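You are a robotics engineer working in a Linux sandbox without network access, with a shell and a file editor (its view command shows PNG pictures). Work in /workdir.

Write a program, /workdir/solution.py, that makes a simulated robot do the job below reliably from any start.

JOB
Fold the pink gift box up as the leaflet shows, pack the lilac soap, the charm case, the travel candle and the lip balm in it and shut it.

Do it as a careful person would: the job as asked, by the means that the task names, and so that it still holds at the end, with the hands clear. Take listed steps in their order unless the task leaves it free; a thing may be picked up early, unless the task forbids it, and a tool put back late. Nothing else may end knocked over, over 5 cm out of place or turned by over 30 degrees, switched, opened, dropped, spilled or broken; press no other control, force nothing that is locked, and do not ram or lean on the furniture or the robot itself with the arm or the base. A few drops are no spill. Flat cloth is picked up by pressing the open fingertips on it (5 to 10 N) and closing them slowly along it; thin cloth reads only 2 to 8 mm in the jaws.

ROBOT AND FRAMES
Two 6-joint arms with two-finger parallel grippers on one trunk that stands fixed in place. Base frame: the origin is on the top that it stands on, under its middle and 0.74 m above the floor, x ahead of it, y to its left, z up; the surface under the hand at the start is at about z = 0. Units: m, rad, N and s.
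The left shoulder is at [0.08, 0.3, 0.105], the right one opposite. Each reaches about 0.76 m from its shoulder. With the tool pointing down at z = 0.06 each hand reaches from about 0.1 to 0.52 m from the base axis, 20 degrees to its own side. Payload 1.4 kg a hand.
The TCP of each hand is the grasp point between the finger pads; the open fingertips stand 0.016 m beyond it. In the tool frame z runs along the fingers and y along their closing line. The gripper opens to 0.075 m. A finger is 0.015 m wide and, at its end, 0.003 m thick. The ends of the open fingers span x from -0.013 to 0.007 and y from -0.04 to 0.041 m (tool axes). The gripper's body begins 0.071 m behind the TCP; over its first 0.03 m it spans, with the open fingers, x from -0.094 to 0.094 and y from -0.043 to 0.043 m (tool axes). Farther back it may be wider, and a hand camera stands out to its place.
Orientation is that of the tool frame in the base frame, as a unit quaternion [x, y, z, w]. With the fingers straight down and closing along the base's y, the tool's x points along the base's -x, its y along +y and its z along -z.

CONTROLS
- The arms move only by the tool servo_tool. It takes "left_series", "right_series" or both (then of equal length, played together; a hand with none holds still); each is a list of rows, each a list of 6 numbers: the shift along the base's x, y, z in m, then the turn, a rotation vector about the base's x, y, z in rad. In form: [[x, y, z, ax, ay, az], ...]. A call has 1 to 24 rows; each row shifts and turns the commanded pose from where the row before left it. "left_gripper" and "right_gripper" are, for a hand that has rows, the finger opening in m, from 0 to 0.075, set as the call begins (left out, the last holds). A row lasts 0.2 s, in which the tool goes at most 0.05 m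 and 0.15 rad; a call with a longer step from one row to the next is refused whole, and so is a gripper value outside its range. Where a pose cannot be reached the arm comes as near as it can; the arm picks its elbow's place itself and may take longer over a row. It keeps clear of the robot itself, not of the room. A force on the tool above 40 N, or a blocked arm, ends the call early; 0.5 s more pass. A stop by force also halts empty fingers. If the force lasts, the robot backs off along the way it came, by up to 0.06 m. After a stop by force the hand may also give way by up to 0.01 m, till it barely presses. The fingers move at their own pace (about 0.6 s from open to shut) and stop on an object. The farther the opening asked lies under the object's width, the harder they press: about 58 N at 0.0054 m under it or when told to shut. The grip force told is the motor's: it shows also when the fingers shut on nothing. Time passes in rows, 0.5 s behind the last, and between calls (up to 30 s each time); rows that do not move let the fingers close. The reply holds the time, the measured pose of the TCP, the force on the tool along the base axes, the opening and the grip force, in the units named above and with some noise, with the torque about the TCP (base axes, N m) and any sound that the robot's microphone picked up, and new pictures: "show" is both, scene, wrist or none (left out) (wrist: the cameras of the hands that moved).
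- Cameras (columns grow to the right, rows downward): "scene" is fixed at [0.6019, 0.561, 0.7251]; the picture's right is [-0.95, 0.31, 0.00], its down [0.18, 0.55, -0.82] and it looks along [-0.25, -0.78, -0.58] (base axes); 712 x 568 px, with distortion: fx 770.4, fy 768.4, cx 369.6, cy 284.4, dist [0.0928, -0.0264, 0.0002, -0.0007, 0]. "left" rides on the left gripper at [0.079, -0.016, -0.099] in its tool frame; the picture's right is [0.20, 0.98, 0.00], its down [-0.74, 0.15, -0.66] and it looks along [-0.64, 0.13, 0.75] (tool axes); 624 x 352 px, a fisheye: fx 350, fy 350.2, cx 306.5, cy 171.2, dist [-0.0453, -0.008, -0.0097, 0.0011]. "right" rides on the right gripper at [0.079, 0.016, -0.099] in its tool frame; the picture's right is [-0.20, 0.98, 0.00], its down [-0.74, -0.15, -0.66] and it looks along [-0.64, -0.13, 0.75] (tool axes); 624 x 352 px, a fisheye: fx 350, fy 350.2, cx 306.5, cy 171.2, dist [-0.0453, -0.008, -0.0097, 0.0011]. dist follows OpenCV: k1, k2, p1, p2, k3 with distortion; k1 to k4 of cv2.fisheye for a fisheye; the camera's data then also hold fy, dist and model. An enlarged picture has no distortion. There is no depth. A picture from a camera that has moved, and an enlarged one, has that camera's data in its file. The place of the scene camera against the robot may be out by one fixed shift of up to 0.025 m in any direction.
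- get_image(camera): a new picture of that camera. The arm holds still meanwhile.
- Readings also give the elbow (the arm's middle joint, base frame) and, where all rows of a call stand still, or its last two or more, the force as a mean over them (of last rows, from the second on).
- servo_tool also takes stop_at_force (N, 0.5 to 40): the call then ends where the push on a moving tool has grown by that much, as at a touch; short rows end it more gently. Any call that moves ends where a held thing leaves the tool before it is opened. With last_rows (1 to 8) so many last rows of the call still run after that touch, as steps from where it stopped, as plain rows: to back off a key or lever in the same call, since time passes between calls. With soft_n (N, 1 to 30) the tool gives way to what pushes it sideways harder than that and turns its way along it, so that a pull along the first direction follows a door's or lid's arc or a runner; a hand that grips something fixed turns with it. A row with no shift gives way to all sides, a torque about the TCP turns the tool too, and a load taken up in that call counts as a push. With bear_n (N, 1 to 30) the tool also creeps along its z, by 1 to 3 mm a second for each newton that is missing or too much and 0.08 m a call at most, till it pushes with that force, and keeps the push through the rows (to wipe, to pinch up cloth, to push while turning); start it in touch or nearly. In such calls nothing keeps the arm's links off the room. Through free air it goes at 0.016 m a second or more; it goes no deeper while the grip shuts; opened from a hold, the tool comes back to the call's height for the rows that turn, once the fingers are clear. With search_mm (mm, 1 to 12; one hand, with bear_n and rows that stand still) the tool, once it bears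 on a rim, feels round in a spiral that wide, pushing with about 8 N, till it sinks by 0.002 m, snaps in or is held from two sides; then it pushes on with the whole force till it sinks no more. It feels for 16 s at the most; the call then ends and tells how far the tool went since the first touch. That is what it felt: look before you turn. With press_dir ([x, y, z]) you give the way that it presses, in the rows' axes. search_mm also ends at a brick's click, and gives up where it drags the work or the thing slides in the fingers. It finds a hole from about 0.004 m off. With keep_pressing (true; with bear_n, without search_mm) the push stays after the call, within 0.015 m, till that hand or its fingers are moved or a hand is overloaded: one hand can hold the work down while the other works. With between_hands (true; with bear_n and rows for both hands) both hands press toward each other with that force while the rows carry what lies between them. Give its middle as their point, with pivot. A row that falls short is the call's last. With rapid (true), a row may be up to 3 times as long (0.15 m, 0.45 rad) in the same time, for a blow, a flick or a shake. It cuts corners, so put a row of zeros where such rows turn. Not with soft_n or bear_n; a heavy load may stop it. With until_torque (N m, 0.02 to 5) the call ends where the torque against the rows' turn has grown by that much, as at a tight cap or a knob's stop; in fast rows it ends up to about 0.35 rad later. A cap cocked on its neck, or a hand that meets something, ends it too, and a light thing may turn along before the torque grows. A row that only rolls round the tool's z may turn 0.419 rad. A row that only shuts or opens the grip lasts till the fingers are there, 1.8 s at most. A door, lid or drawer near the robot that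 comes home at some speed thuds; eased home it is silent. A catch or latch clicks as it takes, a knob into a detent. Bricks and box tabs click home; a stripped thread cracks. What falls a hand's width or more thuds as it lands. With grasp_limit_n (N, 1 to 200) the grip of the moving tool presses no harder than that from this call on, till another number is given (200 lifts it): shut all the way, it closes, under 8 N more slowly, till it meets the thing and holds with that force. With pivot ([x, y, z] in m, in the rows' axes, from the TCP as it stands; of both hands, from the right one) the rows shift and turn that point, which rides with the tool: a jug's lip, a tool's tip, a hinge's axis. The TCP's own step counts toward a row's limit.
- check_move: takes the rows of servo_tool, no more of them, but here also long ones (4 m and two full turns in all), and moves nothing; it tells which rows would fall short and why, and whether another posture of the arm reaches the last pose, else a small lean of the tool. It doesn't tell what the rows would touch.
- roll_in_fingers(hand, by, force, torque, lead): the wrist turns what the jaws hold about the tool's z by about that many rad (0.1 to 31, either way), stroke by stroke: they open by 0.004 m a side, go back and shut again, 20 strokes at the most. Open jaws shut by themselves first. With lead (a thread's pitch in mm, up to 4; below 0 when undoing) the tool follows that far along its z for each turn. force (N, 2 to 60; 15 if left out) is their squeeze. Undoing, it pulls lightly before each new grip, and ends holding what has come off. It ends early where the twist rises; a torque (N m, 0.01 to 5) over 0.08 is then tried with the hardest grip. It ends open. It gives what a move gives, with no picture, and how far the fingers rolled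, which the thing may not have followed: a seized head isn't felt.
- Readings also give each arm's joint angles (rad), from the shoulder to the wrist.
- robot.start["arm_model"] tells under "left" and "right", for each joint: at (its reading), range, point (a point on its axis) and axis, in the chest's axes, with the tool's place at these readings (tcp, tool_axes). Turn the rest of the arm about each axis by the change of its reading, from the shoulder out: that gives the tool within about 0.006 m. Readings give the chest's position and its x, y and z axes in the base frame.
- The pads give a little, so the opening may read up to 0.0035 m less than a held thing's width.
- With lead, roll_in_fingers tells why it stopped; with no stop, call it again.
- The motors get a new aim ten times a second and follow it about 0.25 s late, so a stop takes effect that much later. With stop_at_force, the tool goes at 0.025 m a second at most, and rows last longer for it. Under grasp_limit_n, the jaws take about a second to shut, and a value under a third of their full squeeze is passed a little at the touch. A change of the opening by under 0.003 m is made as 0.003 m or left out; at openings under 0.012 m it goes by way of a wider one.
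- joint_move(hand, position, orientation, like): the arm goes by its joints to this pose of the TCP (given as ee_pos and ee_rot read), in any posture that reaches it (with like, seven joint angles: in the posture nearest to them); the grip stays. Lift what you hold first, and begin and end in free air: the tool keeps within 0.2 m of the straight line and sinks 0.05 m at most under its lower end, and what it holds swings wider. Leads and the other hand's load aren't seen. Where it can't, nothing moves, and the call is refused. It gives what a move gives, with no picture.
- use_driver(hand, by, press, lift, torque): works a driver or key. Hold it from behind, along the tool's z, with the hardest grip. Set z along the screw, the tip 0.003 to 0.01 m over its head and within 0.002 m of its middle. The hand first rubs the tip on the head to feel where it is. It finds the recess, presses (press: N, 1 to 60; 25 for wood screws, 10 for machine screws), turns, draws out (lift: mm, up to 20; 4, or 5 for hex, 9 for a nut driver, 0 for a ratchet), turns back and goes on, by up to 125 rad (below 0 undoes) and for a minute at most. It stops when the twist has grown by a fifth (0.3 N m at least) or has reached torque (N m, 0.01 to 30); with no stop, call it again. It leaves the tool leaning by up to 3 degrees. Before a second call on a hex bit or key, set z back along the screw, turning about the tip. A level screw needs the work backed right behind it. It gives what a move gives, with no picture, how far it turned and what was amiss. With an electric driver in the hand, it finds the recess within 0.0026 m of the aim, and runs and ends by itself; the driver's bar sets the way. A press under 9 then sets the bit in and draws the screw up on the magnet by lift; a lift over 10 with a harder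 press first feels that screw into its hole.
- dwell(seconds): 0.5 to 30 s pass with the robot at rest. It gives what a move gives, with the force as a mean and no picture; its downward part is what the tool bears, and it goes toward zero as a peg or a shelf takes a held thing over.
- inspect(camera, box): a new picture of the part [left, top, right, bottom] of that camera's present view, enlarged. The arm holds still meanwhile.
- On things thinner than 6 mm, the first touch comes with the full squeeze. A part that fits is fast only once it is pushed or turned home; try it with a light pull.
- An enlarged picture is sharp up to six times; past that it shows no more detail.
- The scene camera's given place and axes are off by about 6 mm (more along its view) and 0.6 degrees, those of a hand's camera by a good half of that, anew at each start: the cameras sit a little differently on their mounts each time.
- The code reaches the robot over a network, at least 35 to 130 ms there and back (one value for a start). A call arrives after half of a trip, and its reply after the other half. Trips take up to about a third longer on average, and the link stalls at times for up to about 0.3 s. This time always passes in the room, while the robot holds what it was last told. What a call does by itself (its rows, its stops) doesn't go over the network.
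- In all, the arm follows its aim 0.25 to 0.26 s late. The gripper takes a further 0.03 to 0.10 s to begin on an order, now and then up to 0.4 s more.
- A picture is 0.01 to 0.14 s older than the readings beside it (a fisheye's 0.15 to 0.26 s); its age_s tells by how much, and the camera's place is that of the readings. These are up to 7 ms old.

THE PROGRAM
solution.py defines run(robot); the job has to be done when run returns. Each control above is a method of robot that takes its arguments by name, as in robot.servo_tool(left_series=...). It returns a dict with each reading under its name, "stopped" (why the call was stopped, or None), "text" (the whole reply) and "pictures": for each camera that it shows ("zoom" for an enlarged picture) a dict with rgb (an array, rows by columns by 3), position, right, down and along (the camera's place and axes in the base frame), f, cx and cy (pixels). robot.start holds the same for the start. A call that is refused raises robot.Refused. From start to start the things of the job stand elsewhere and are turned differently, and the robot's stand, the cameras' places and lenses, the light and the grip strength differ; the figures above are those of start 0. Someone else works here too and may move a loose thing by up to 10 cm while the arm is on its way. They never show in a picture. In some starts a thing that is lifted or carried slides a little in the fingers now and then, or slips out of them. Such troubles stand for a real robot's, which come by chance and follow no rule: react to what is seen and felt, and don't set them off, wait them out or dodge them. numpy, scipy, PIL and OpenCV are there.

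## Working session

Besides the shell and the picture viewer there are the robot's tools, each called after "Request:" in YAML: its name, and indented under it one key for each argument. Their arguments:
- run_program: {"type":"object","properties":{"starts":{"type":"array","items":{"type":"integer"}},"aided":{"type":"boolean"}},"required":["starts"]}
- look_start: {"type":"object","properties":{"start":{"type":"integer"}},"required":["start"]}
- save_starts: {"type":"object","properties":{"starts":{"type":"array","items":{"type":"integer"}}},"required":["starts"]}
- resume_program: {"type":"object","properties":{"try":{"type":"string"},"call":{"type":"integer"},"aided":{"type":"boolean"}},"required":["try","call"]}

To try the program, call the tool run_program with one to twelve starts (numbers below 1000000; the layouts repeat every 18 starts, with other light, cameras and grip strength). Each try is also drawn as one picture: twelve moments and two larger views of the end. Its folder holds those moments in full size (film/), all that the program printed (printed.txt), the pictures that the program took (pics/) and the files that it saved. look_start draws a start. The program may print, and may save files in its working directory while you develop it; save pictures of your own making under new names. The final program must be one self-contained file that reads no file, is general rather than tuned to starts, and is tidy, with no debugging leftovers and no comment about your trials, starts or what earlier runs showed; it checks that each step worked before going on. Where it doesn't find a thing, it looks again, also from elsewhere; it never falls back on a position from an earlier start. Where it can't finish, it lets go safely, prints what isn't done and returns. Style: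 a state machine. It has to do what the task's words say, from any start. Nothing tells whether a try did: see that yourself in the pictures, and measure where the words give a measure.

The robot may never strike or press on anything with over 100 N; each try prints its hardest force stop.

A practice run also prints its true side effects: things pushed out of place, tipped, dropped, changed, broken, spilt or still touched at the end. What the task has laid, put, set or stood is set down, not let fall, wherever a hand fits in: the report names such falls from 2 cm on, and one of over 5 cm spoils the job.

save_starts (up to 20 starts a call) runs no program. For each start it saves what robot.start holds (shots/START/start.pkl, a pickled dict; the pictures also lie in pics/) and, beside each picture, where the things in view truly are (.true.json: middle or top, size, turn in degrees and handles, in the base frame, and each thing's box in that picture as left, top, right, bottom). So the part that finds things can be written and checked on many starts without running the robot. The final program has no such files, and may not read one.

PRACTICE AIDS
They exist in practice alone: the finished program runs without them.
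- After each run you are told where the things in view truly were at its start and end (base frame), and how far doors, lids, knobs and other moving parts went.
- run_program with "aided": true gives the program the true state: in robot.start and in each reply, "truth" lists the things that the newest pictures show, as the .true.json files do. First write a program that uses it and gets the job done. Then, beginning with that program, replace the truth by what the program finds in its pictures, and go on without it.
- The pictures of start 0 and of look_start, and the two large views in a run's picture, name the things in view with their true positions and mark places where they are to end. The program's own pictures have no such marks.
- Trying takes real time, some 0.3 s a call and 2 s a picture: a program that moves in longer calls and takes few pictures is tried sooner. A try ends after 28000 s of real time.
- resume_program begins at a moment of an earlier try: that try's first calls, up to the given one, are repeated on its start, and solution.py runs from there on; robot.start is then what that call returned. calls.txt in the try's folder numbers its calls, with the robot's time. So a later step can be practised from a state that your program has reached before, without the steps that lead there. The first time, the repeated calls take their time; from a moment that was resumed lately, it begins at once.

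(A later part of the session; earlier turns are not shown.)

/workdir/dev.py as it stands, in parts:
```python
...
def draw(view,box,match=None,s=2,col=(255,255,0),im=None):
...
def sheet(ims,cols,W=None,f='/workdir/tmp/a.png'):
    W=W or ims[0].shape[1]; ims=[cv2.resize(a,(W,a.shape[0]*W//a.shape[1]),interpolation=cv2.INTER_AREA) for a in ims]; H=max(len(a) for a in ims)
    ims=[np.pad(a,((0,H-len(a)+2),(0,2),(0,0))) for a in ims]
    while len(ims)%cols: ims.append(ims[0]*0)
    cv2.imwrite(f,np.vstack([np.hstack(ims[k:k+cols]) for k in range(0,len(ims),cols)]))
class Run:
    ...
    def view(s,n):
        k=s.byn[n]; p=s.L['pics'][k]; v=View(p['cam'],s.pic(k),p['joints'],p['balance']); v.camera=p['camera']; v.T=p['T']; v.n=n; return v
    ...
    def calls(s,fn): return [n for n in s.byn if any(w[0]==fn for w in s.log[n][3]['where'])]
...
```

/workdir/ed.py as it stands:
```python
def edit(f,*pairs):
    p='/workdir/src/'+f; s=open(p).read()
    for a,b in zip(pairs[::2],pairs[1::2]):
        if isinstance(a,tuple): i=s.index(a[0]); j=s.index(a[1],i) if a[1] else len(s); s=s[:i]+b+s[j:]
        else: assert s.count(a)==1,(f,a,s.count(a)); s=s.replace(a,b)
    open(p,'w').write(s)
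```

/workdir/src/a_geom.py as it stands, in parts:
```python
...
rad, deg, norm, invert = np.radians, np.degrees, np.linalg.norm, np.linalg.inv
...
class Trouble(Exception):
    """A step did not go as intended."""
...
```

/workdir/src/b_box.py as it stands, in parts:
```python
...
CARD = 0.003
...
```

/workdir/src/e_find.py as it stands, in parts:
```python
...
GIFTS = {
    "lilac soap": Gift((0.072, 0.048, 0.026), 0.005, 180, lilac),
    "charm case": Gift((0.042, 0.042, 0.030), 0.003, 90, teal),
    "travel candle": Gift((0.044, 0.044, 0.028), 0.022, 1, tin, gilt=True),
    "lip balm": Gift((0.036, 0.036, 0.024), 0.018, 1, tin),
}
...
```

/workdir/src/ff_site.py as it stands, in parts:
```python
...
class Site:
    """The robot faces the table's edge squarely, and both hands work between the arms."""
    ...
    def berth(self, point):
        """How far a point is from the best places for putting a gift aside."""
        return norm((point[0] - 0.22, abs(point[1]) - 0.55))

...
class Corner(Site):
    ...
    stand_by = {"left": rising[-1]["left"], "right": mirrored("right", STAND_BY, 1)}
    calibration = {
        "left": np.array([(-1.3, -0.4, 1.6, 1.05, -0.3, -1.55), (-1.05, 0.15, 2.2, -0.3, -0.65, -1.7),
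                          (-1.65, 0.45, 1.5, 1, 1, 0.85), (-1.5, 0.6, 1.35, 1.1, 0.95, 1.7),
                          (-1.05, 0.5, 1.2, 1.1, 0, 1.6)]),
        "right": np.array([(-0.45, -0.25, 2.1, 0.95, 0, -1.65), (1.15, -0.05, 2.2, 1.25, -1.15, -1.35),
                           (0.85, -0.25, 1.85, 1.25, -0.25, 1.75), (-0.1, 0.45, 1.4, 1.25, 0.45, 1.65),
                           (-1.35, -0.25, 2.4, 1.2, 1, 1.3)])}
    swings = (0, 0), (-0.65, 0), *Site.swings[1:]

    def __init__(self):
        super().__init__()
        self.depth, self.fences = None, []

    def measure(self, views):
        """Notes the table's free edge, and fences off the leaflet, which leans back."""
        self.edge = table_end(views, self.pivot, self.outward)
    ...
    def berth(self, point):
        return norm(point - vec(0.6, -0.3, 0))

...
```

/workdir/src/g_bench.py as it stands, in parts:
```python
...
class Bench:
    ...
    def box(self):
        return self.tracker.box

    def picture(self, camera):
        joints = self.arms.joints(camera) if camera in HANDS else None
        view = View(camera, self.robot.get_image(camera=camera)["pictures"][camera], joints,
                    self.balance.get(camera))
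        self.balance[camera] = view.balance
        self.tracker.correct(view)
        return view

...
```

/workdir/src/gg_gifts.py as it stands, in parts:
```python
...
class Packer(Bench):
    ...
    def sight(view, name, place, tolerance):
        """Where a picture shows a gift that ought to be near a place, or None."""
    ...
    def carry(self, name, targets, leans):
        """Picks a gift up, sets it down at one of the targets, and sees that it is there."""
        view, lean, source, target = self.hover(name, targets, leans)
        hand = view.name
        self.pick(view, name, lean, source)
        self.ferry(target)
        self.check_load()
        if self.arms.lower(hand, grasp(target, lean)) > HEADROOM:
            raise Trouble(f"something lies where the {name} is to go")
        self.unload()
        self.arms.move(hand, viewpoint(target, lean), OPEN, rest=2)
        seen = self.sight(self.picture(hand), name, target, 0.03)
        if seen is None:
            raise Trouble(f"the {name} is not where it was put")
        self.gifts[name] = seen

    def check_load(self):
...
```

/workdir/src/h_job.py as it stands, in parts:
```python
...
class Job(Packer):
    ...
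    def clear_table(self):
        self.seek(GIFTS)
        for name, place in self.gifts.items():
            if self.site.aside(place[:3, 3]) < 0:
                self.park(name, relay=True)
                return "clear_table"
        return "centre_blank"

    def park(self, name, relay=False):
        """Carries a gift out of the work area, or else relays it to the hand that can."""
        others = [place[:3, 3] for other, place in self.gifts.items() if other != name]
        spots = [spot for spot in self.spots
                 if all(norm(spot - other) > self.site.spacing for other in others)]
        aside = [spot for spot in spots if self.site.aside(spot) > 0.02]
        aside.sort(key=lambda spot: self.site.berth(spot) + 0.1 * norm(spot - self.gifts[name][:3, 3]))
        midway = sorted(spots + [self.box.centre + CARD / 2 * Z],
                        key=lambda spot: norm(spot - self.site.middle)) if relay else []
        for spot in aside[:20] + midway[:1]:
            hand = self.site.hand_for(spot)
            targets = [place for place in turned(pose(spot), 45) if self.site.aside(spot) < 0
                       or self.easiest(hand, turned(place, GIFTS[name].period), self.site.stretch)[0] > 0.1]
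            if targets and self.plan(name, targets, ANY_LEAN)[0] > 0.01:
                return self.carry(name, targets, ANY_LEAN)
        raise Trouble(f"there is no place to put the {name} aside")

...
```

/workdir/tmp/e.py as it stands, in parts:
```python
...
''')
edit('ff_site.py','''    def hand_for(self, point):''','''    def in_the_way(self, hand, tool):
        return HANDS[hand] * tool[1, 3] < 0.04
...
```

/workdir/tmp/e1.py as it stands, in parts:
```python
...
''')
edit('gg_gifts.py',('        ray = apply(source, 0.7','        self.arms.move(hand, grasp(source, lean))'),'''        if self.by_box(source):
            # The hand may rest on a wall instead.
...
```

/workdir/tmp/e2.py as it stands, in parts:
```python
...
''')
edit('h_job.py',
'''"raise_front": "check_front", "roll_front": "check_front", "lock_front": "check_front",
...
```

View /workdir/tmp/a.png

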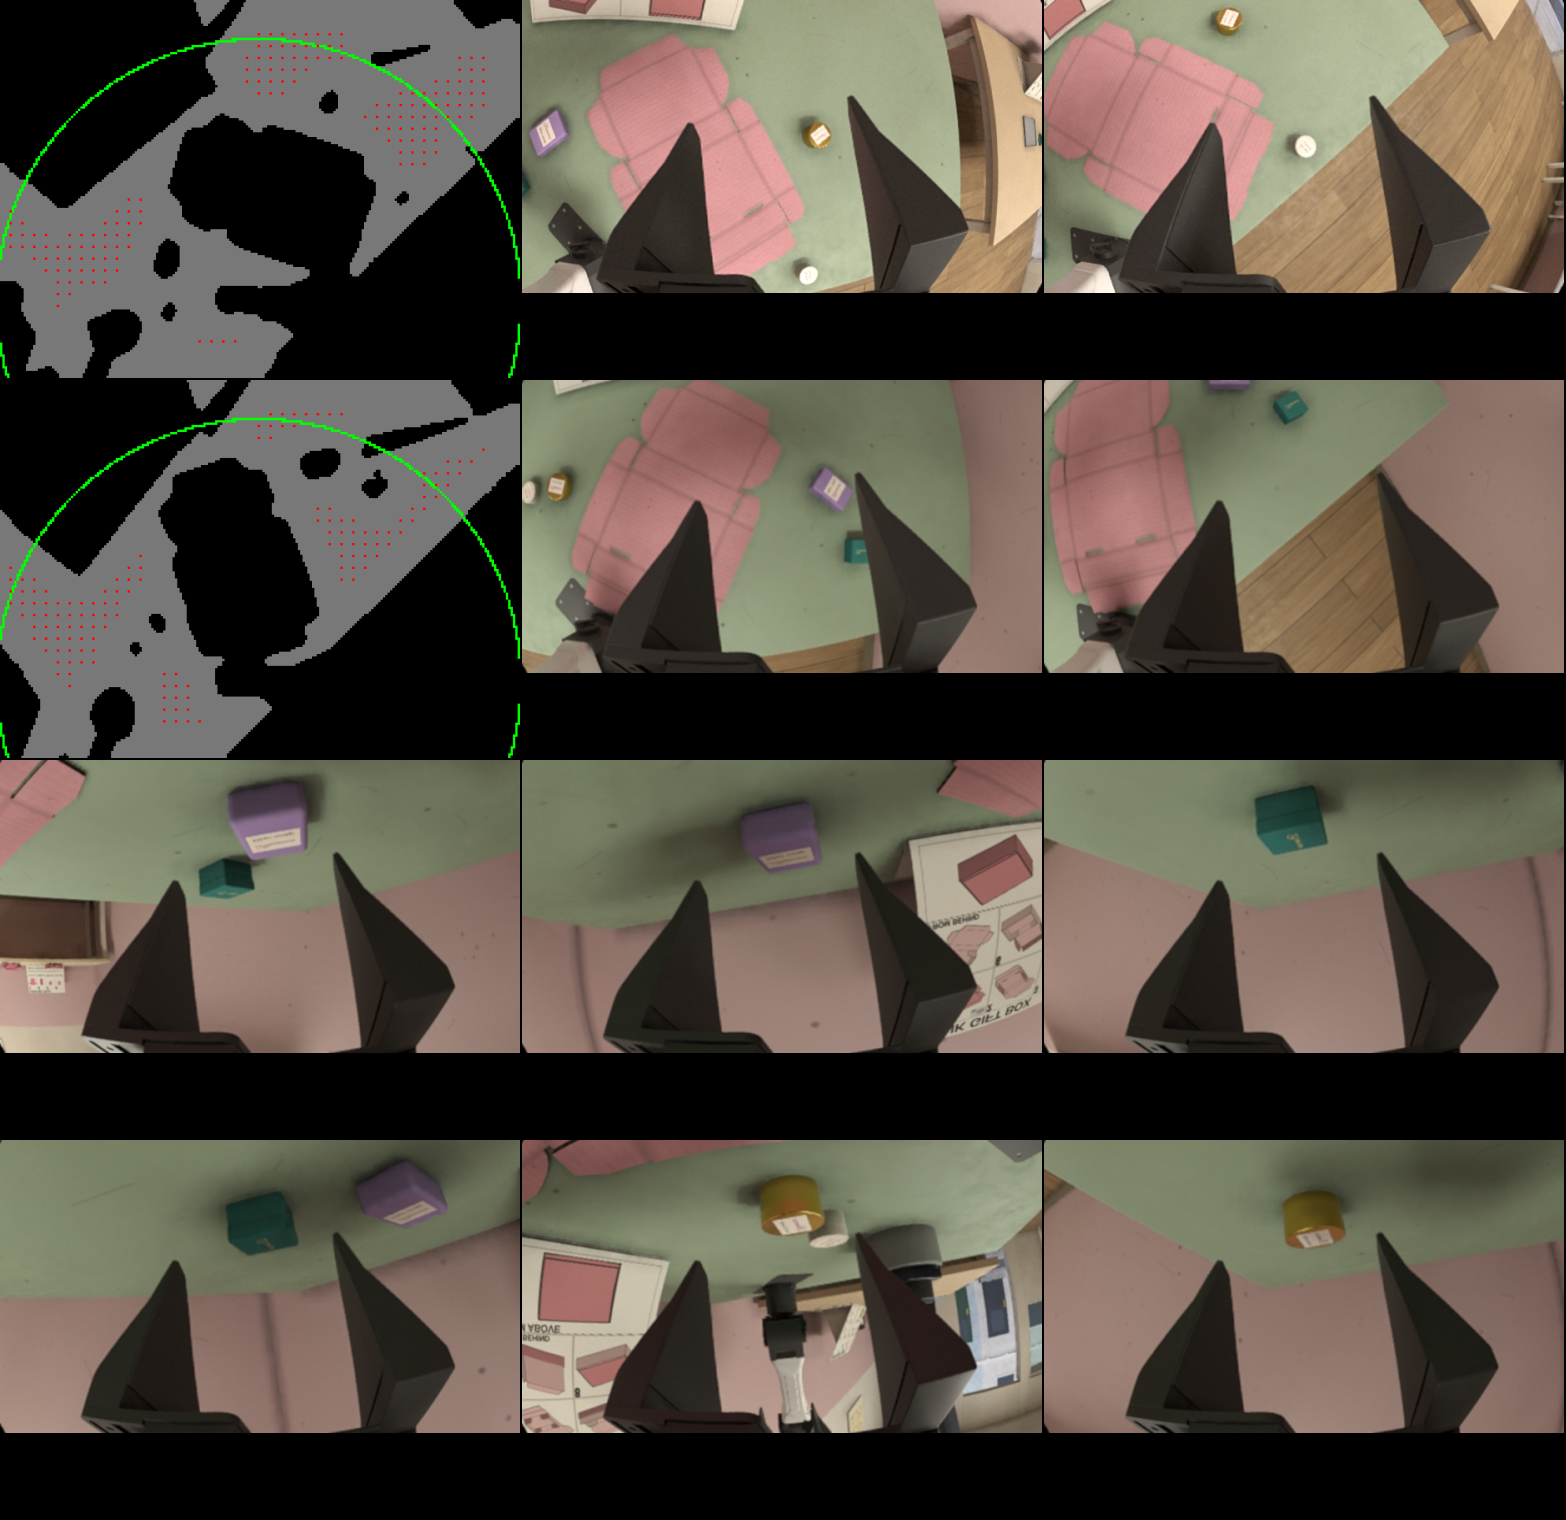

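```bash
cd /workdir && python3 - <<'EOF'
from ed import edit
edit('ff_site.py','swings = (0, 0), (-0.65, 0), *Site.swings[1:]','swings = (0, 0), (-0.65, 0), (0.5, 0), (0.9, 0), *Site.swings[2:]')
edit('gg_gifts.py','''        seen = self.sight(self.picture(hand), name, target, 0.03)
        if seen is None:
            raise Trouble(f"the {name} is not where it was put")
        self.gifts[name] = seen
''','''        if self.sight(self.picture(hand), name, target, 0.05) is None:
            raise Trouble(f"the {name} is not where it was put")
        self.gifts[name] = target
''')
edit('h_job.py','''        for name, place in self.gifts.items():
            if self.site.aside(place[:3, 3]) < 0:''','''        for name in GIFTS:
            if self.site.aside(self.gifts[name][:3, 3]) < 0:''',
('        others = [place[:3, 3] for other, place in self.gifts.items() if other != name]\n        spots','        for spot in aside[:20]'),
'''        here = self.gifts[name][:3, 3]
        others = [place[:3, 3] for other, place in self.gifts.items() if other != name]
        spots = [spot for spot in (*self.spots, self.box.centre + CARD / 2 * Z)
                 if all(norm(spot - other) > self.site.spacing for other in others)]
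        aside = [spot for spot in spots if self.site.aside(spot) > 0.02]
        aside.sort(key=lambda spot: self.site.berth(spot) + 0.1 * norm(spot - here))
        midway = [spot for spot in spots if relay and norm(spot - here) > 0.06]
        midway.sort(key=lambda spot: norm(spot - self.site.middle))
''')
EOF
TH=0.0 ./dc | grep -E "put|END|!!"; ./mkdev troubles=2
```

```text
survey clear_table clear_table clear_table clear_table clear_table clear_table centre_blank calibrate overhang overhang lift_sides lift_sides overhang overhang overhang lift_sides lift_sides fold_side fold_side fold_side fold_side fold_side fold_side fold_ear fold_ear fold_ear fold_ear fold_ear fold_ear raise_front raise_front raise_front roll_front pinch_front lock_front check_front fold_tuck fold_tuck fold_tuck fold_wing fold_wing fold_wing fold_wing fold_wing crease_wings crease_wings crease_wings pack pack pack pack pack pack pack raise_lid tuck_in check_lid press_home check_lid END   . put lilac [146, -194] [ 0.3 -0.3] [-214. -250.]
   . put lilac [471, -219] [ 0.62 -0.32] [-214. -250.]
   . put charm [588, -291] [ 0.62 -0.4 ] [-196. -259.]
   . put trave [123, -30] [ 0.6  -0.48] [ 41. 220.]
   . put lip b [295, 51] [ 0.58 -0.55] [196.  73.]
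   . put lilac [48, -3] [ 0.2  -0.11] [-214. -250.]
   . put charm [244, 68] [ 0.28 -0.04] [-196. -259.]
   . put trave [-208, 340] [ 0.27 -0.11] [ 41. 220.]
   . put lip b [-43, 539] [ 0.24 -0.06] [196.  73.]
== END done 568 t1056 (279,-375,2) h-108 
survey clear_table clear_table clear_table clear_table clear_table centre_blank calibrate overhang overhang lift_sides lift_sides overhang overhang overhang lift_sides lift_sides fold_side fold_side fold_side fold_side fold_side fold_side fold_ear fold_ear fold_ear fold_ear fold_ear fold_ear raise_front raise_front raise_front roll_front pinch_front lock_front check_front fold_tuck fold_tuck fold_tuck fold_wing fold_wing fold_wing fold_wing fold_wing crease_wings crease_wings crease_wings pack pack pack pack pack pack raise_lid tuck_in check_lid press_home check_lid END   . put lilac [111, 125] [ 0.62 -0.3 ] [-181.  181.]
   . put charm [155, 166] [ 0.62 -0.37] [-121.  378.]
   . put trave [417, -363] [ 0.6  -0.45] [  48. -188.]
   . put lip b [444, -483] [ 0.58 -0.52] [  28. -254.]
   . put lilac [-312, 316] [ 0.2  -0.11] [-181.  181.]
   . put charm [-189, 500] [ 0.28 -0.04] [-121.  378.]
   . put trave [86, -18] [ 0.27 -0.11] [  48. -188.]
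   . put lip b [106, -20] [ 0.24 -0.06] [  28. -254.]
== END done 542 t1021 (262,-269,2) h-160 
```

Request:
run_program:
  starts: [22,20]
  aided: true

```text
start 22: the program ran to its end; ended at 1243 s after 763 calls; force stops 0; side effects: none; picture: runs/075_start22/film.png
truly, at the start (base frame, m): pink gift box middle [0.279, -0.375, 0.002], turned -18.0 degrees; lilac soap middle [0.154, -0.106, 0.013], turned -106.0 degrees; pink gift box inside top [0.279, -0.374, 0.003], turned -18.0 degrees; charm case middle [0.037, -0.109, 0.015], turned -102.0 degrees; travel candle middle [0.477, -0.445, 0.014], turned 169.0 degrees; lip balm middle [0.28, -0.601, 0.012], turned -128.0 degrees; pink gift box right back ear middle [0.413, -0.326, 0.002], turned to 0.0 degrees (shut 90.0, open 0.0); pink gift box right lid wing middle [0.429, -0.241, 0.002], turned to 0.0 degrees (shut 90.0, open 0.0); pink gift box back wall middle [0.305, -0.291, 0.002], turned to -0.0 degrees (shut 90.0, open 0.0); pink gift box lid middle [0.33, -0.212, 0.002], turned to -0.0 degrees (shut 90.0, open 0.0); pink gift box right side middle [0.386, -0.41, 0.002], turned to 0.0 degrees (shut 90.0, open 0.0); pink gift box lid flap middle [0.354, -0.137, 0.002], turned to 0.0 degrees (shut 90.0, open 0.0); pink gift box left lid wing middle [0.233, -0.178, 0.002], turned to 0.0 degrees (shut 90.0, open 0.0); pink gift box left back ear middle [0.197, -0.258, 0.002], turned to 0.0 degrees (shut 90.0, open 0.0); pink gift box right front ear middle [0.359, -0.496, 0.002], turned to -0.0 degrees (shut 90.0, open 0.0); pink gift box front wall middle [0.252, -0.459, 0.002], turned to -0.0 degrees (shut 90.0, open 0.0)
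truly, at the end (base frame, m): pink gift box middle [0.247, -0.072, 0.002], turned -152.0 degrees; lilac soap middle [0.202, -0.092, 0.016], turned 31.0 degrees; charm case middle [0.295, -0.031, 0.018], turned 27.0 degrees; travel candle middle [0.277, -0.101, 0.017], turned -73.0 degrees; lip balm middle [0.243, -0.045, 0.015], turned -98.0 degrees; pink gift box right side middle [0.166, -0.116, 0.023], turned to 88.4 degrees (shut 90.0, open 0.0); pink gift box right front ear middle [0.16, -0.048, 0.024], turned to 89.7 degrees (shut 90.0, open 0.0); pink gift box wall top middle [0.217, -0.017, 0.045], turned to 79.0 degrees (shut 90.0, open 0.0); pink gift box inner wall middle [0.219, -0.02, 0.025], turned to 99.9 degrees (shut 90.0, open 0.0); pink gift box front wall middle [0.216, -0.014, 0.023], turned to 89.4 degrees (shut 90.0, open 0.0); pink gift box right back ear middle [0.219, -0.162, 0.024], turned to 86.0 degrees (shut 90.0, open 0.0); pink gift box back wall middle [0.289, -0.149, 0.008], turned to 16.4 degrees (shut 90.0, open 0.0); pink gift box left back ear middle [0.338, -0.098, 0.023], turned to 84.8 degrees (shut 90.0, open 0.0); pink gift box left side middle [0.328, -0.029, 0.023], turned to 90.1 degrees (shut 90.0, open 0.0); pink gift box right lid wing middle [0.249, -0.259, 0.047], turned to 89.4 degrees (shut 90.0, open 0.0); pink gift box lid middle [0.327, -0.22, 0.03], turned to -0.5 degrees (shut 90.0, open 0.0)
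truly, parts that move: pink gift box right back ear turns from 90 (shut) to 0 (open) degrees: 0 at the start, -1.4 to 165.8 on the way, 86 at the end; pink gift box right lid wing turns from 90 (shut) to 0 (open) degrees: 0 at the start, 0 to 172 on the way, 89.4 at the end; pink gift box back wall turns from 90 (shut) to 0 (open) degrees: -0 at the start, -0.8 to 18.1 on the way, 16.4 at the end; pink gift box lid turns from 90 (shut) to 0 (open) degrees: -0 at the start, -0.5 to 11.9 on the way, -0.5 at the end; pink gift box right side turns from 90 (shut) to 0 (open) degrees: 0 at the start, 0 to 136.4 on the way, 88.4 at the end; pink gift box lid flap turns from 90 (shut) to 0 (open) degrees: 0 at the start, 0 to 53.8 on the way, 42.2 at the end; pink gift box left lid wing turns from 90 (shut) to 0 (open) degrees: 0 at the start, 0 to 172 on the way, 90 at the end; pink gift box left back ear turns from 90 (shut) to 0 (open) degrees: 0 at the start, -1.3 to 164.9 on the way, 84.8 at the end

start 20: the program ran to its end; ended at 1083 s after 645 calls; force stops 0; side effects: pamper box left side is still touched; picture: runs/075_start20/film.png
truly, at the start (base frame, m): pink gift box middle [0.262, 0.269, 0.002], turned -110.0 degrees; lilac soap middle [0.514, 0.425, 0.013], turned -10.0 degrees; pink gift box inside top [0.263, 0.269, 0.003], turned -110.0 degrees; charm case middle [0.47, 0.541, 0.015], turned 48.0 degrees; travel candle middle [0.183, 0.087, 0.014], turned 58.0 degrees; lip balm middle [0.131, 0.042, 0.012], turned -72.0 degrees; pink gift box left front ear middle [0.214, 0.406, 0.002], turned to -0.0 degrees (shut 90.0, open 0.0); leaflet middle [0.5, -0.023, 0.133], turned -141.0 degrees; pink gift box left side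 middle [0.299, 0.376, 0.002], turned to 0.0 degrees (shut 90.0, open 0.0); pink gift box inner wall middle [0.132, 0.315, 0.002], turned to 0.0 degrees (shut 90.0, open 0.0); pink gift box wall top middle [0.155, 0.307, 0.002], turned to -0.0 degrees (shut 90.0, open 0.0); pink gift box front wall middle [0.178, 0.299, 0.002], turned to -0.0 degrees (shut 90.0, open 0.0); pink gift box left back ear middle [0.382, 0.346, 0.002], turned to 0.0 degrees (shut 90.0, open 0.0); pink gift box right lid wing middle [0.391, 0.114, 0.002], turned to 0.0 degrees (shut 90.0, open 0.0); pink gift box right front ear middle [0.139, 0.193, 0.002], turned to -0.0 degrees (shut 90.0, open 0.0); pink gift box back wall middle [0.345, 0.24, 0.002], turned to -0.0 degrees (shut 90.0, open 0.0)
truly, at the end (base frame, m): pink gift box middle [0.216, 0.218, 0.002], turned 14.0 degrees; lilac soap middle [0.635, 0.286, 0.013], turned -136.0 degrees; pink gift box inside top [0.216, 0.219, 0.003], turned 14.0 degrees; charm case middle [0.638, 0.401, 0.015], turned -4.0 degrees; travel candle middle [0.61, 0.473, 0.014], turned 178.0 degrees; lip balm middle [0.58, 0.548, 0.012], turned 93.0 degrees; pink gift box right back ear middle [0.275, 0.299, 0.03], turned to 85.7 degrees (shut 90.0, open 0.0); pink gift box left front ear middle [0.161, 0.128, 0.03], turned to 67.0 degrees (shut 90.0, open 0.0); pink gift box right front ear middle [0.305, 0.168, 0.031], turned to 76.6 degrees (shut 90.0, open 0.0); pink gift box right side middle [0.312, 0.241, 0.022], turned to 69.1 degrees (shut 90.0, open 0.0); pink gift box left side middle [0.12, 0.194, 0.022], turned to 71.0 degrees (shut 90.0, open 0.0); pink gift box left back ear middle [0.127, 0.263, 0.03], turned to 83.8 degrees (shut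 90.0, open 0.0); pink gift box front wall middle [0.237, 0.132, 0.002], turned to 0.0 degrees (shut 90.0, open 0.0); pink gift box wall top middle [0.243, 0.108, 0.002], turned to 0.1 degrees (shut 90.0, open 0.0); pink gift box inner wall middle [0.249, 0.084, 0.002], turned to 0.0 degrees (shut 90.0, open 0.0); pink gift box back wall middle [0.195, 0.303, 0.002], turned to -0.0 degrees (shut 90.0, open 0.0)
truly, parts that move: pink gift box left front ear turns from 90 (shut) to 0 (open) degrees: -0 at the start, -1.4 to 134.9 on the way, 67 at the end; pink gift box left side turns from 90 (shut) to 0 (open) degrees: 0 at the start, 0 to 135.8 on the way, 71 at the end; pink gift box inner wall turns from 90 (shut) to 0 (open) degrees: 0 at the start, 0 to 0 on the way, 0 at the end; pink gift box wall top turns from 90 (shut) to 0 (open) degrees: -0 at the start, -0 to 0.1 on the way, 0.1 at the end; pink gift box front wall turns from 90 (shut) to 0 (open) degrees: -0 at the start, -0.2 to 1.5 on the way, 0 at the end; pink gift box left back ear turns from 90 (shut) to 0 (open) degrees: 0 at the start, -1.5 to 163.9 on the way, 83.8 at the end; pink gift box right lid wing turns from 90 (shut) to 0 (open) degrees: 0 at the start, 0 to 1 on the way, 0.6 at the end; pink gift box right front ear turns from 90 (shut) to 0 (open) degrees: -0 at the start, -1.5 to 152.4 on the way, 76.6 at the end
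Not done: the box is not shut. Stopped at 'raise front' (the lilac soap is not where it was put). Gifts not packed: lilac soap, charm case, travel candle, lip balm.
```

```bash
cd /workdir; ./out . 22 '^==|!!|>>|put' | cut -c1-150; ./out . 20 '^==|!!|>>|put'| cut -c1-150
```

```text
#### 075_start22
== survey 1 t1 (279,-375,2) h-108 
== clear_table 18 t27 (279,-375,2) h-108 
  . put lilac [1, 1] [ 0.28 -0.38] [  7. -51.]
== clear_table 37 t51 (278,-375,2) h-108 
  . put lilac [-8, -9] [ 0.62 -0.35] [-134.  275.]
== clear_table 56 t74 (281,-374,2) h-108 
  . put charm [6, 1] [ 0.28 -0.38] [-10.  44.]
== clear_table 76 t102 (281,-374,2) h-108 
  . put charm [-8, -3] [ 0.62 -0.42] [-78. 402.]
== clear_table 95 t127 (281,-374,2) h-108 
  . put trave [6, 2] [ 0.6 -0.5] [ 60. 347.]
== clear_table 114 t149 (281,-375,2) h-108 
== recover 125 t162 (281,-375,2) h-108 
!! TROUBLE the lip balm is not held square ['clear_table', 'park', 'carry', 'carry', 'pick', 'pick', 'check_load']
== survey 128 t164 (281,-375,2) h-108 
== clear_table 145 t193 (281,-375,2) h-108 
  . put lip b [6, -6] [ 0.55 -0.57] [ 85. 314.]
== clear_table 165 t217 (281,-374,2) h-108 
== centre_blank 165 t217 (281,-374,2) h-108 
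== calibrate 165 t217 (281,-374,2) h-108 
== overhang 193 t272 (281,-375,2) h-108 
== overhang 203 t292 (292,-517,2) h-105 
== overhang 213 t309 (295,-570,2) h-102 
== overhang 223 t326 (297,-590,2) h-99 
== lift_sides 223 t326 (297,-590,2) h-99 
== lift_sides 234 t343 (343,-552,2) h-89 s-37
== overhang 234 t343 (343,-552,2) h-89 s-37
== overhang 250 t371 (329,-358,2) h74 s-45
== overhang 260 t390 (322,-494,2) h72 s-44
== overhang 270 t407 (314,-540,2) h71 s-44
== overhang 280 t424 (310,-555,2) h72 s-44
== lift_sides 280 t424 (310,-555,2) h72 s-44
== lift_sides 291 t441 (351,-519,2) h75 s+37 s-44
== fold_side 291 t441 (351,-519,2) h75 s+37 s-44
== fold_side 305 t459 (376,-493,2) h50 s+42 s-44
== fold_side 318 t482 (382,-456,2) h26 s+43 s-44
== fold_side 332 t508 (374,-442,2) h27 s+70 s-44
== fold_side 346 t532 (335,-535,2) h-86 s+70 s-44
== fold_side 358 t552 (332,-545,2) h-86 s+69 s-69
== fold_ear 358 t552 (332,-545,2) h-86 s+69 s-69
== fold_ear 371 t581 (319,-559,2) h-97 s+69 s-69 be-84
== fold_ear 383 t604 (333,-545,2) h-92 s+69 s-69 fe-79 be-84
== fold_ear 397 t628 (374,-445,2) h35 s+69 s-70 fe-79 be-84
== fold_ear 408 t648 (382,-437,2) h33 s+68 be+87 s-69 fe-79 be-84
== fold_ear 421 t674 (377,-440,2) h32 s+69 fe+68 be+87 s-69 fe-79 be-84
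== raise_front 421 t674 (377,-440,2) h32 s+69 fe+68 be+87 s-69 fe-79 be-84
== raise_front 436 t701 (310,-355,2) h48 s+70 fe+68 be+87 s-69 fe-79 be-84
== raise_front 453 t733 (214,-222,2) h76 s+72 fe+68 be+86 s-69 fe-79 be-84
== roll_front 475 t772 (196,-130,2) h58 fr=40 s+92 fe+89 be+86 s-92 fe-88 be-84
== pinch_front 492 t796 (195,-130,2) h59 fr=90 to=69 in=32 s+87 fe+102 be+86 s-92 fe-90 be-84
== lock_front 499 t804 (194,-132,2) h59 fr=90 to=69 in=111 s+88 fe+90 be+86 s-88 fe-90 be-84
  >> 510 heard: click, click
== check_front 522 t834 (193,-134,2) h59 fr=89 to=84 in=94 s+89 fe+90 be+86 s-89 fe-90 be-84
== fold_tuck 522 t834 (193,-134,2) h59 fr=89 to=84 in=94 s+89 fe+90 be+86 s-89 fe-90 be-84
== fold_tuck 537 t862 (362,-380,2) h-58 fr=89 to=84 in=94 s+89 fe+90 be+86 s-89 fe-90 be-84
== fold_tuck 561 t909 (345,-260,2) h-42 ba=18 tu=42 be+86 be-85
== fold_wing 561 t909 (345,-260,2) h-42 ba=18 tu=42 be+86 be-85
== fold_wing 577 t937 (274,-463,2) h-149 ba=17 tu=42 be+86 be-85
== fold_wing 590 t964 (269,-463,2) h-149 ba=16 tu=42 be+86 be-85 w-67
== fold_wing 604 t988 (339,-476,2) h89 ba=16 tu=42 be+86 be-85 w-67
== fold_wing 617 t1009 (342,-475,2) h89 ba=16 tu=42 be+86 w+67 be-85 w-67
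== crease_wings 617 t1009 (342,-475,2) h89 ba=16 tu=42 be+86 w+67 be-85 w-67
== crease_wings 632 t1034 (162,-72,2) h141 ba=15 tu=42 be+86 w+67 be-85 w-67
== crease_wings 643 t1051 (163,-70,2) h148 ba=16 tu=42 be+86 w+90 be-85 w-90
== pack 643 t1051 (163,-70,2) h148 ba=16 tu=42 be+86 w+90 be-85 w-90
== pack 658 t1079 (249,-77,2) h119 ba=16 tu=42 be+86 w+90 be-85 w-90
== recover 679 t1111 (247,-78,2) h119 ba=16 tu=42 be+86 w+89 be-85 w-90
!! TROUBLE the lilac soap is not where it was put ['pack', 'carry', 'carry']
== pack 686 t1123 (247,-78,2) h119 ba=16 tu=42 be+86 w+89 be-85 w-90
  . put charm [-17, -6] [ 0.28 -0.04] [  0. -10.]
== pack 712 t1164 (249,-75,2) h119 ba=16 tu=42 be+86 w+89 be-85 w-90
  . put trave [-8, 4] [ 0.27 -0.1 ] [-3. -1.]
== pack 739 t1208 (249,-75,2) h119 ba=16 tu=42 be+86 w+89 be-85 w-90
== recover 761 t1242 (247,-73,2) h118 ba=16 tu=42 be+86 w+89 be-85 w-90
!! TROUBLE the lip balm is not where it was put ['pack', 'carry', 'carry']
== END recover 762 t1242 (247,-73,2) h118 ba=16 tu=42 be+86 w+89 be-85 w-90
#### 075_start20
== survey 1 t1 (262,-269,2) h-160 
== clear_table 18 t28 (262,-269,2) h-160 
== recover 37 t52 (262,-269,2) h-161 
!! TROUBLE the lilac soap is not where it was put ['clear_table', 'park', 'carry', 'carry']
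== survey 40 t54 (262,-269,2) h-161 
== clear_table 57 t81 (262,-269,2) h-160 
  . put charm [-13, 1] [ 0.62 -0.4 ] [-326.  302.]
== clear_table 77 t104 (262,-269,2) h-161 
  . put trave [-10, -2] [ 0.6  -0.48] [-225.  318.]
== clear_table 98 t133 (262,-269,2) h-160 
  . put lip b [-5, -2] [ 0.58 -0.55] [-226.  372.]
== clear_table 119 t163 (262,-269,2) h-161 
== centre_blank 119 t163 (262,-269,2) h-161 
== calibrate 119 t163 (262,-269,2) h-161 
== overhang 147 t217 (262,-269,2) h-160 
== overhang 158 t237 (281,-476,2) h-139 
== overhang 169 t258 (295,-372,2) h-131 
== overhang 181 t281 (309,-501,2) h-120 
== overhang 192 t302 (304,-382,2) h-116 
== overhang 203 t324 (319,-508,2) h-109 
== overhang 213 t341 (327,-543,2) h-103 
== overhang 224 t362 (309,-393,2) h-100 
== overhang 235 t383 (326,-510,2) h-99 
== overhang 245 t400 (332,-544,2) h-96 
== lift_sides 245 t400 (332,-544,2) h-96 
== lift_sides 256 t416 (379,-513,2) h-89 s-36
== overhang 256 t416 (379,-513,2) h-89 s-36
== overhang 272 t443 (329,-349,2) h77 s-45
== overhang 282 t461 (344,-474,2) h72 s-44
== overhang 292 t478 (344,-508,2) h73 s-44
== lift_sides 292 t478 (344,-508,2) h73 s-44
== lift_sides 303 t494 (388,-480,2) h76 s+36 s-44
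== fold_side 303 t494 (388,-480,2) h76 s+36 s-44
== fold_side 316 t510 (395,-466,2) h51 s+43 s-44
== fold_side 331 t534 (382,-450,2) h27 s+44 s-44
== fold_side 345 t559 (377,-438,2) h29 s+69 s-44
== fold_side 360 t584 (342,-528,2) h-84 s+69 s-43
== fold_side 372 t602 (338,-537,2) h-85 s+68 s-69
== fold_ear 372 t602 (338,-537,2) h-85 s+68 s-69
== fold_ear 387 t633 (337,-537,2) h-88 s+68 s-69 be-87
== fold_ear 399 t656 (339,-531,2) h-86 s+68 s-69 fe-78 be-86
== fold_ear 413 t679 (376,-436,2) h36 s+68 s-69 fe-78 be-86
== fold_ear 425 t700 (389,-431,2) h35 s+68 be+86 s-69 fe-78 be-86
== fold_ear 438 t725 (385,-431,2) h35 s+69 fe+68 be+85 s-69 fe-77 be-86
== raise_front 438 t725 (385,-431,2) h35 s+69 fe+68 be+85 s-69 fe-77 be-86
== raise_front 454 t753 (311,-351,2) h51 s+69 fe+68 be+85 s-69 fe-77 be-86
== raise_front 471 t784 (215,-222,2) h77 s+70 fe+68 be+85 s-69 fe-77 be-86
== raise_front 489 t815 (213,-218,2) h78 s+72 fe+68 be+85 s-69 fe-77 be-86
== raise_front 506 t844 (214,-218,2) h77 s+73 fe+68 be+85 s-69 fe-77 be-86
== raise_front 523 t874 (216,-219,2) h76 s+71 fe+68 be+85 s-69 fe-77 be-86
== raise_front 540 t903 (215,-217,2) h76 s+72 fe+67 be+84 s-69 fe-77 be-86
== raise_front 557 t933 (216,-221,2) h75 s+71 fe+67 be+84 s-69 fe-77 be-86
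== raise_front 574 t962 (215,-221,2) h76 s+71 fe+67 be+84 s-69 fe-77 be-86
== raise_front 591 t992 (215,-221,2) h76 s+71 fe+67 be+84 s-69 fe-77 be-86
== raise_front 608 t1021 (216,-220,2) h76 s+70 fe+67 be+84 s-69 fe-77 be-86
== raise_front 626 t1052 (217,-218,2) h76 s+70 fe+67 be+84 s-69 fe-77 be-86
== END raise_front 644 t1083 (216,-218,2) h76 s+71 fe+67 be+84 s-69 fe-77 be-86
```

```bash
cd /workdir && cat tmp/cl.py; python3 tmp/cl.py 075_start20 471 490 'pink gift box' | cut -c1-140;  python3 tmp/cl.py 075_start20 147 170 'pink gift box' | cut -c1-140
```

```text
import sys,pickle,glob,numpy as np
r=sys.argv[1]; a,b=int(sys.argv[2]),int(sys.argv[3])
L=pickle.load(open(f'runs/{r}/log.pkl','rb'))['log']
for n,name,k,x in L:
    if a<=n<=b:
        w='/'.join(f for f,_ in x['where'][-4:] if f not in('play','step','work','run'))
        if name!='servo_tool': print(n,name,w); continue
        hs=[h for h in('left','right') if h+'_series' in k]
        s=''
        for h in hs: s+=' %s rows%d g=%s p%s w%.1f gf%.0f F%s'%(h[0],len(k[h+'_series']),k.get(h+'_gripper') and round(k[h+'_gripper'],3),np.round(np.array(x[h+'_ee_pos'])*1e3).astype(int).tolist(),x[h+'_grip_width']*1e3,x[h+'_grasp_force'],np.round(x[h+'_wrist_force']).astype(int).tolist())
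        g=''
        if len(sys.argv)>4:
            for t in x.get('truth',[]):
                if any(q in t['name'] for q in sys.argv[4:]) and 'box' not in t['name']: g+=' | %s %s y%s'%(t['name'][-5:],np.round(np.array(t['centre'])*1e3).astype(int).tolist(),t.get('yaw_deg',t.get('turn')))
        print(n,'%.1f'%x['clock'],w,s,g,(x['stopped'] or '')[:70])
471 get_image look/glance/picture/picture
472 788.1 take/make_way/pose_arms  l rows13 g=0.075 p[132, 157, 224] w74.9 gf0 F[0, -1, 0]  
473 793.5 shift_box/take/travel  r rows24 g=0.029 p[319, -260, 103] w29.3 gf0 F[0, -1, -1]  
474 794.5 shift_box/take/travel  r rows2 g=None p[328, -260, 82] w29.3 gf0 F[2, 0, 0]  
475 795.3 shift_box/take/settle  r rows1 g=None p[321, -258, 75] w29.3 gf0 F[2, 0, 0]  
476 796.1 shift_box/take/settle  r rows1 g=None p[321, -258, 75] w29.3 gf0 F[-2, -1, 0]  
477 797.4 shift_box/take/move  r rows3 g=None p[324, -248, 39] w29.3 gf0 F[1, 1, 1]  
478 798.6 shift_box/take/clamp  r rows3 g=0.0 p[314, -246, 41] w1.9 gf57 F[2, -1, 5]  
479 800.0 raise_front/shift_box/guide  r rows4 g=None p[291, -232, 41] w1.9 gf57 F[4, -1, 4]  
480 800.8 raise_front/shift_box/settle  r rows1 g=None p[289, -232, 41] w2.3 gf57 F[4, -4, 6]  
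481 801.6 raise_front/shift_box/settle  r rows1 g=None p[288, -231, 41] w2.3 gf57 F[5, -6, 10]  
482 802.6 raise_front/shift_box/release  r rows2 g=None p[293, -233, 42] w1.9 gf57 F[0, -1, 0]  
483 803.6 shift_box/release/grip  r rows1 g=0.029 p[293, -232, 42] w29.3 gf0 F[0, 0, 0]  
484 804.6 raise_front/shift_box/release  r rows2 g=None p[298, -246, 76] w29.3 gf0 F[0, 0, -1]  
485 810.1 shift_box/look/pose_arms  r rows24 g=0.075 p[288, -229, 240] w74.9 gf0 F[0, 1, -1]  
486 811.5 shift_box/look/pose_arms  r rows4 g=None p[295, -239, 271] w74.9 gf0 F[0, 0, 1]  
487 814.8 shift_box/look/pose_arms  l rows13 g=0.075 p[166, -108, 276] w74.9 gf0 F[-1, 2, -2]  
488 get_image look/glance/picture/picture
489 get_image look/glance/picture/picture
490 818.5 take/make_way/pose_arms  l rows13 g=0.075 p[131, 156, 225] w74.9 gf0 F[1, 0, 2]  
147 get_image calibrate/glance/picture/picture
148 221.1 twirl/rub/travel  r rows17 g=0.07 p[299, -252, 49] w69.9 gf0 F[1, 0, 1]  
149 221.9 twirl/rub/lower  r rows1 g=None p[300, -252, 42] w69.9 gf0 F[1, 0, 1]  
150 222.9 twirl/rub/lower  r rows2 g=None p[298, -252, 26] w69.9 gf0 F[0, 0, 1]  
151 224.0 twirl/rub/lower  r rows2 g=None p[299, -253, 19] w69.9 gf0 F[-1, 1, 11]  
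152 224.8 twirl/rub/lower  r rows1 g=None p[299, -253, 19] w69.9 gf0 F[0, 2, 2]  
153 229.4 overhang/twirl/rub  r rows20 g=None p[337, -519, 19] w69.9 gf1 F[-2, 5, 8]  
154 230.6 twirl/rub/rise  r rows3 g=None p[336, -517, 42] w69.9 gf0 F[-1, 0, -1]  
155 236.0 overhang/look/pose_arms  r rows24 g=0.075 p[224, -483, 269] w74.9 gf0 F[2, -1, 2]  
156 237.0 overhang/look/pose_arms  r rows2 g=None p[220, -483, 276] w74.9 gf0 F[0, 0, 1]  
157 get_image look/glance/picture/picture
158 get_image look/glance/picture/picture
159 242.0 twirl/rub/travel  r rows19 g=0.07 p[312, -447, 47] w69.9 gf0 F[1, -1, 1]  
160 242.8 twirl/rub/lower  r rows1 g=None p[312, -447, 41] w69.9 gf0 F[-1, 0, 1]  
161 243.8 twirl/rub/lower  r rows2 g=None p[311, -446, 25] w69.9 gf0 F[-1, 1, 1]  
162 244.8 twirl/rub/lower  r rows2 g=None p[311, -447, 19] w69.9 gf0 F[0, 0, 10]  
163 245.7 twirl/rub/lower  r rows1 g=None p[312, -447, 20] w69.9 gf0 F[0, 1, 3]  
164 249.3 overhang/twirl/rub  r rows15 g=None p[305, -295, 19] w70.3 gf2 F[1, -3, 8]  
165 250.5 twirl/rub/rise  r rows3 g=None p[303, -297, 45] w69.9 gf0 F[1, -1, -1]  
166 255.3 overhang/look/pose_arms  r rows21 g=0.075 p[298, -342, 270] w74.9 gf0 F[1, -1, 0]  
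167 258.5 overhang/look/pose_arms  l rows13 g=0.075 p[167, -109, 275] w74.9 gf0 F[-1, 2, -2]  
168 get_image look/glance/picture/picture
169 get_image look/glance/picture/picture
170 262.3 overhang/make_way/pose_arms  l rows13 g=0.075 p[131, 158, 226] w74.9 gf0 F[1, 1, 1]  
```

```bash
cd /workdir && python3 - <<'EOF'
from dev import *
R=Run('075_start20'); ns=sorted(R.byn)[-3:-1]
ims=[draw(R.view(n),None,s=1) for n in ns]+[cv2.imread(R.files[-1]+'.png'),cv2.imread(R.files[-2]+'.png')]
R=Run('075_start22'); ims+=[cv2.imread(R.files[-1]+'.png'),draw(R.view(R.calls('carry')[-1]),None,s=1)]
sheet(ims,2,620)
EOF
```

```text
(no output)
```

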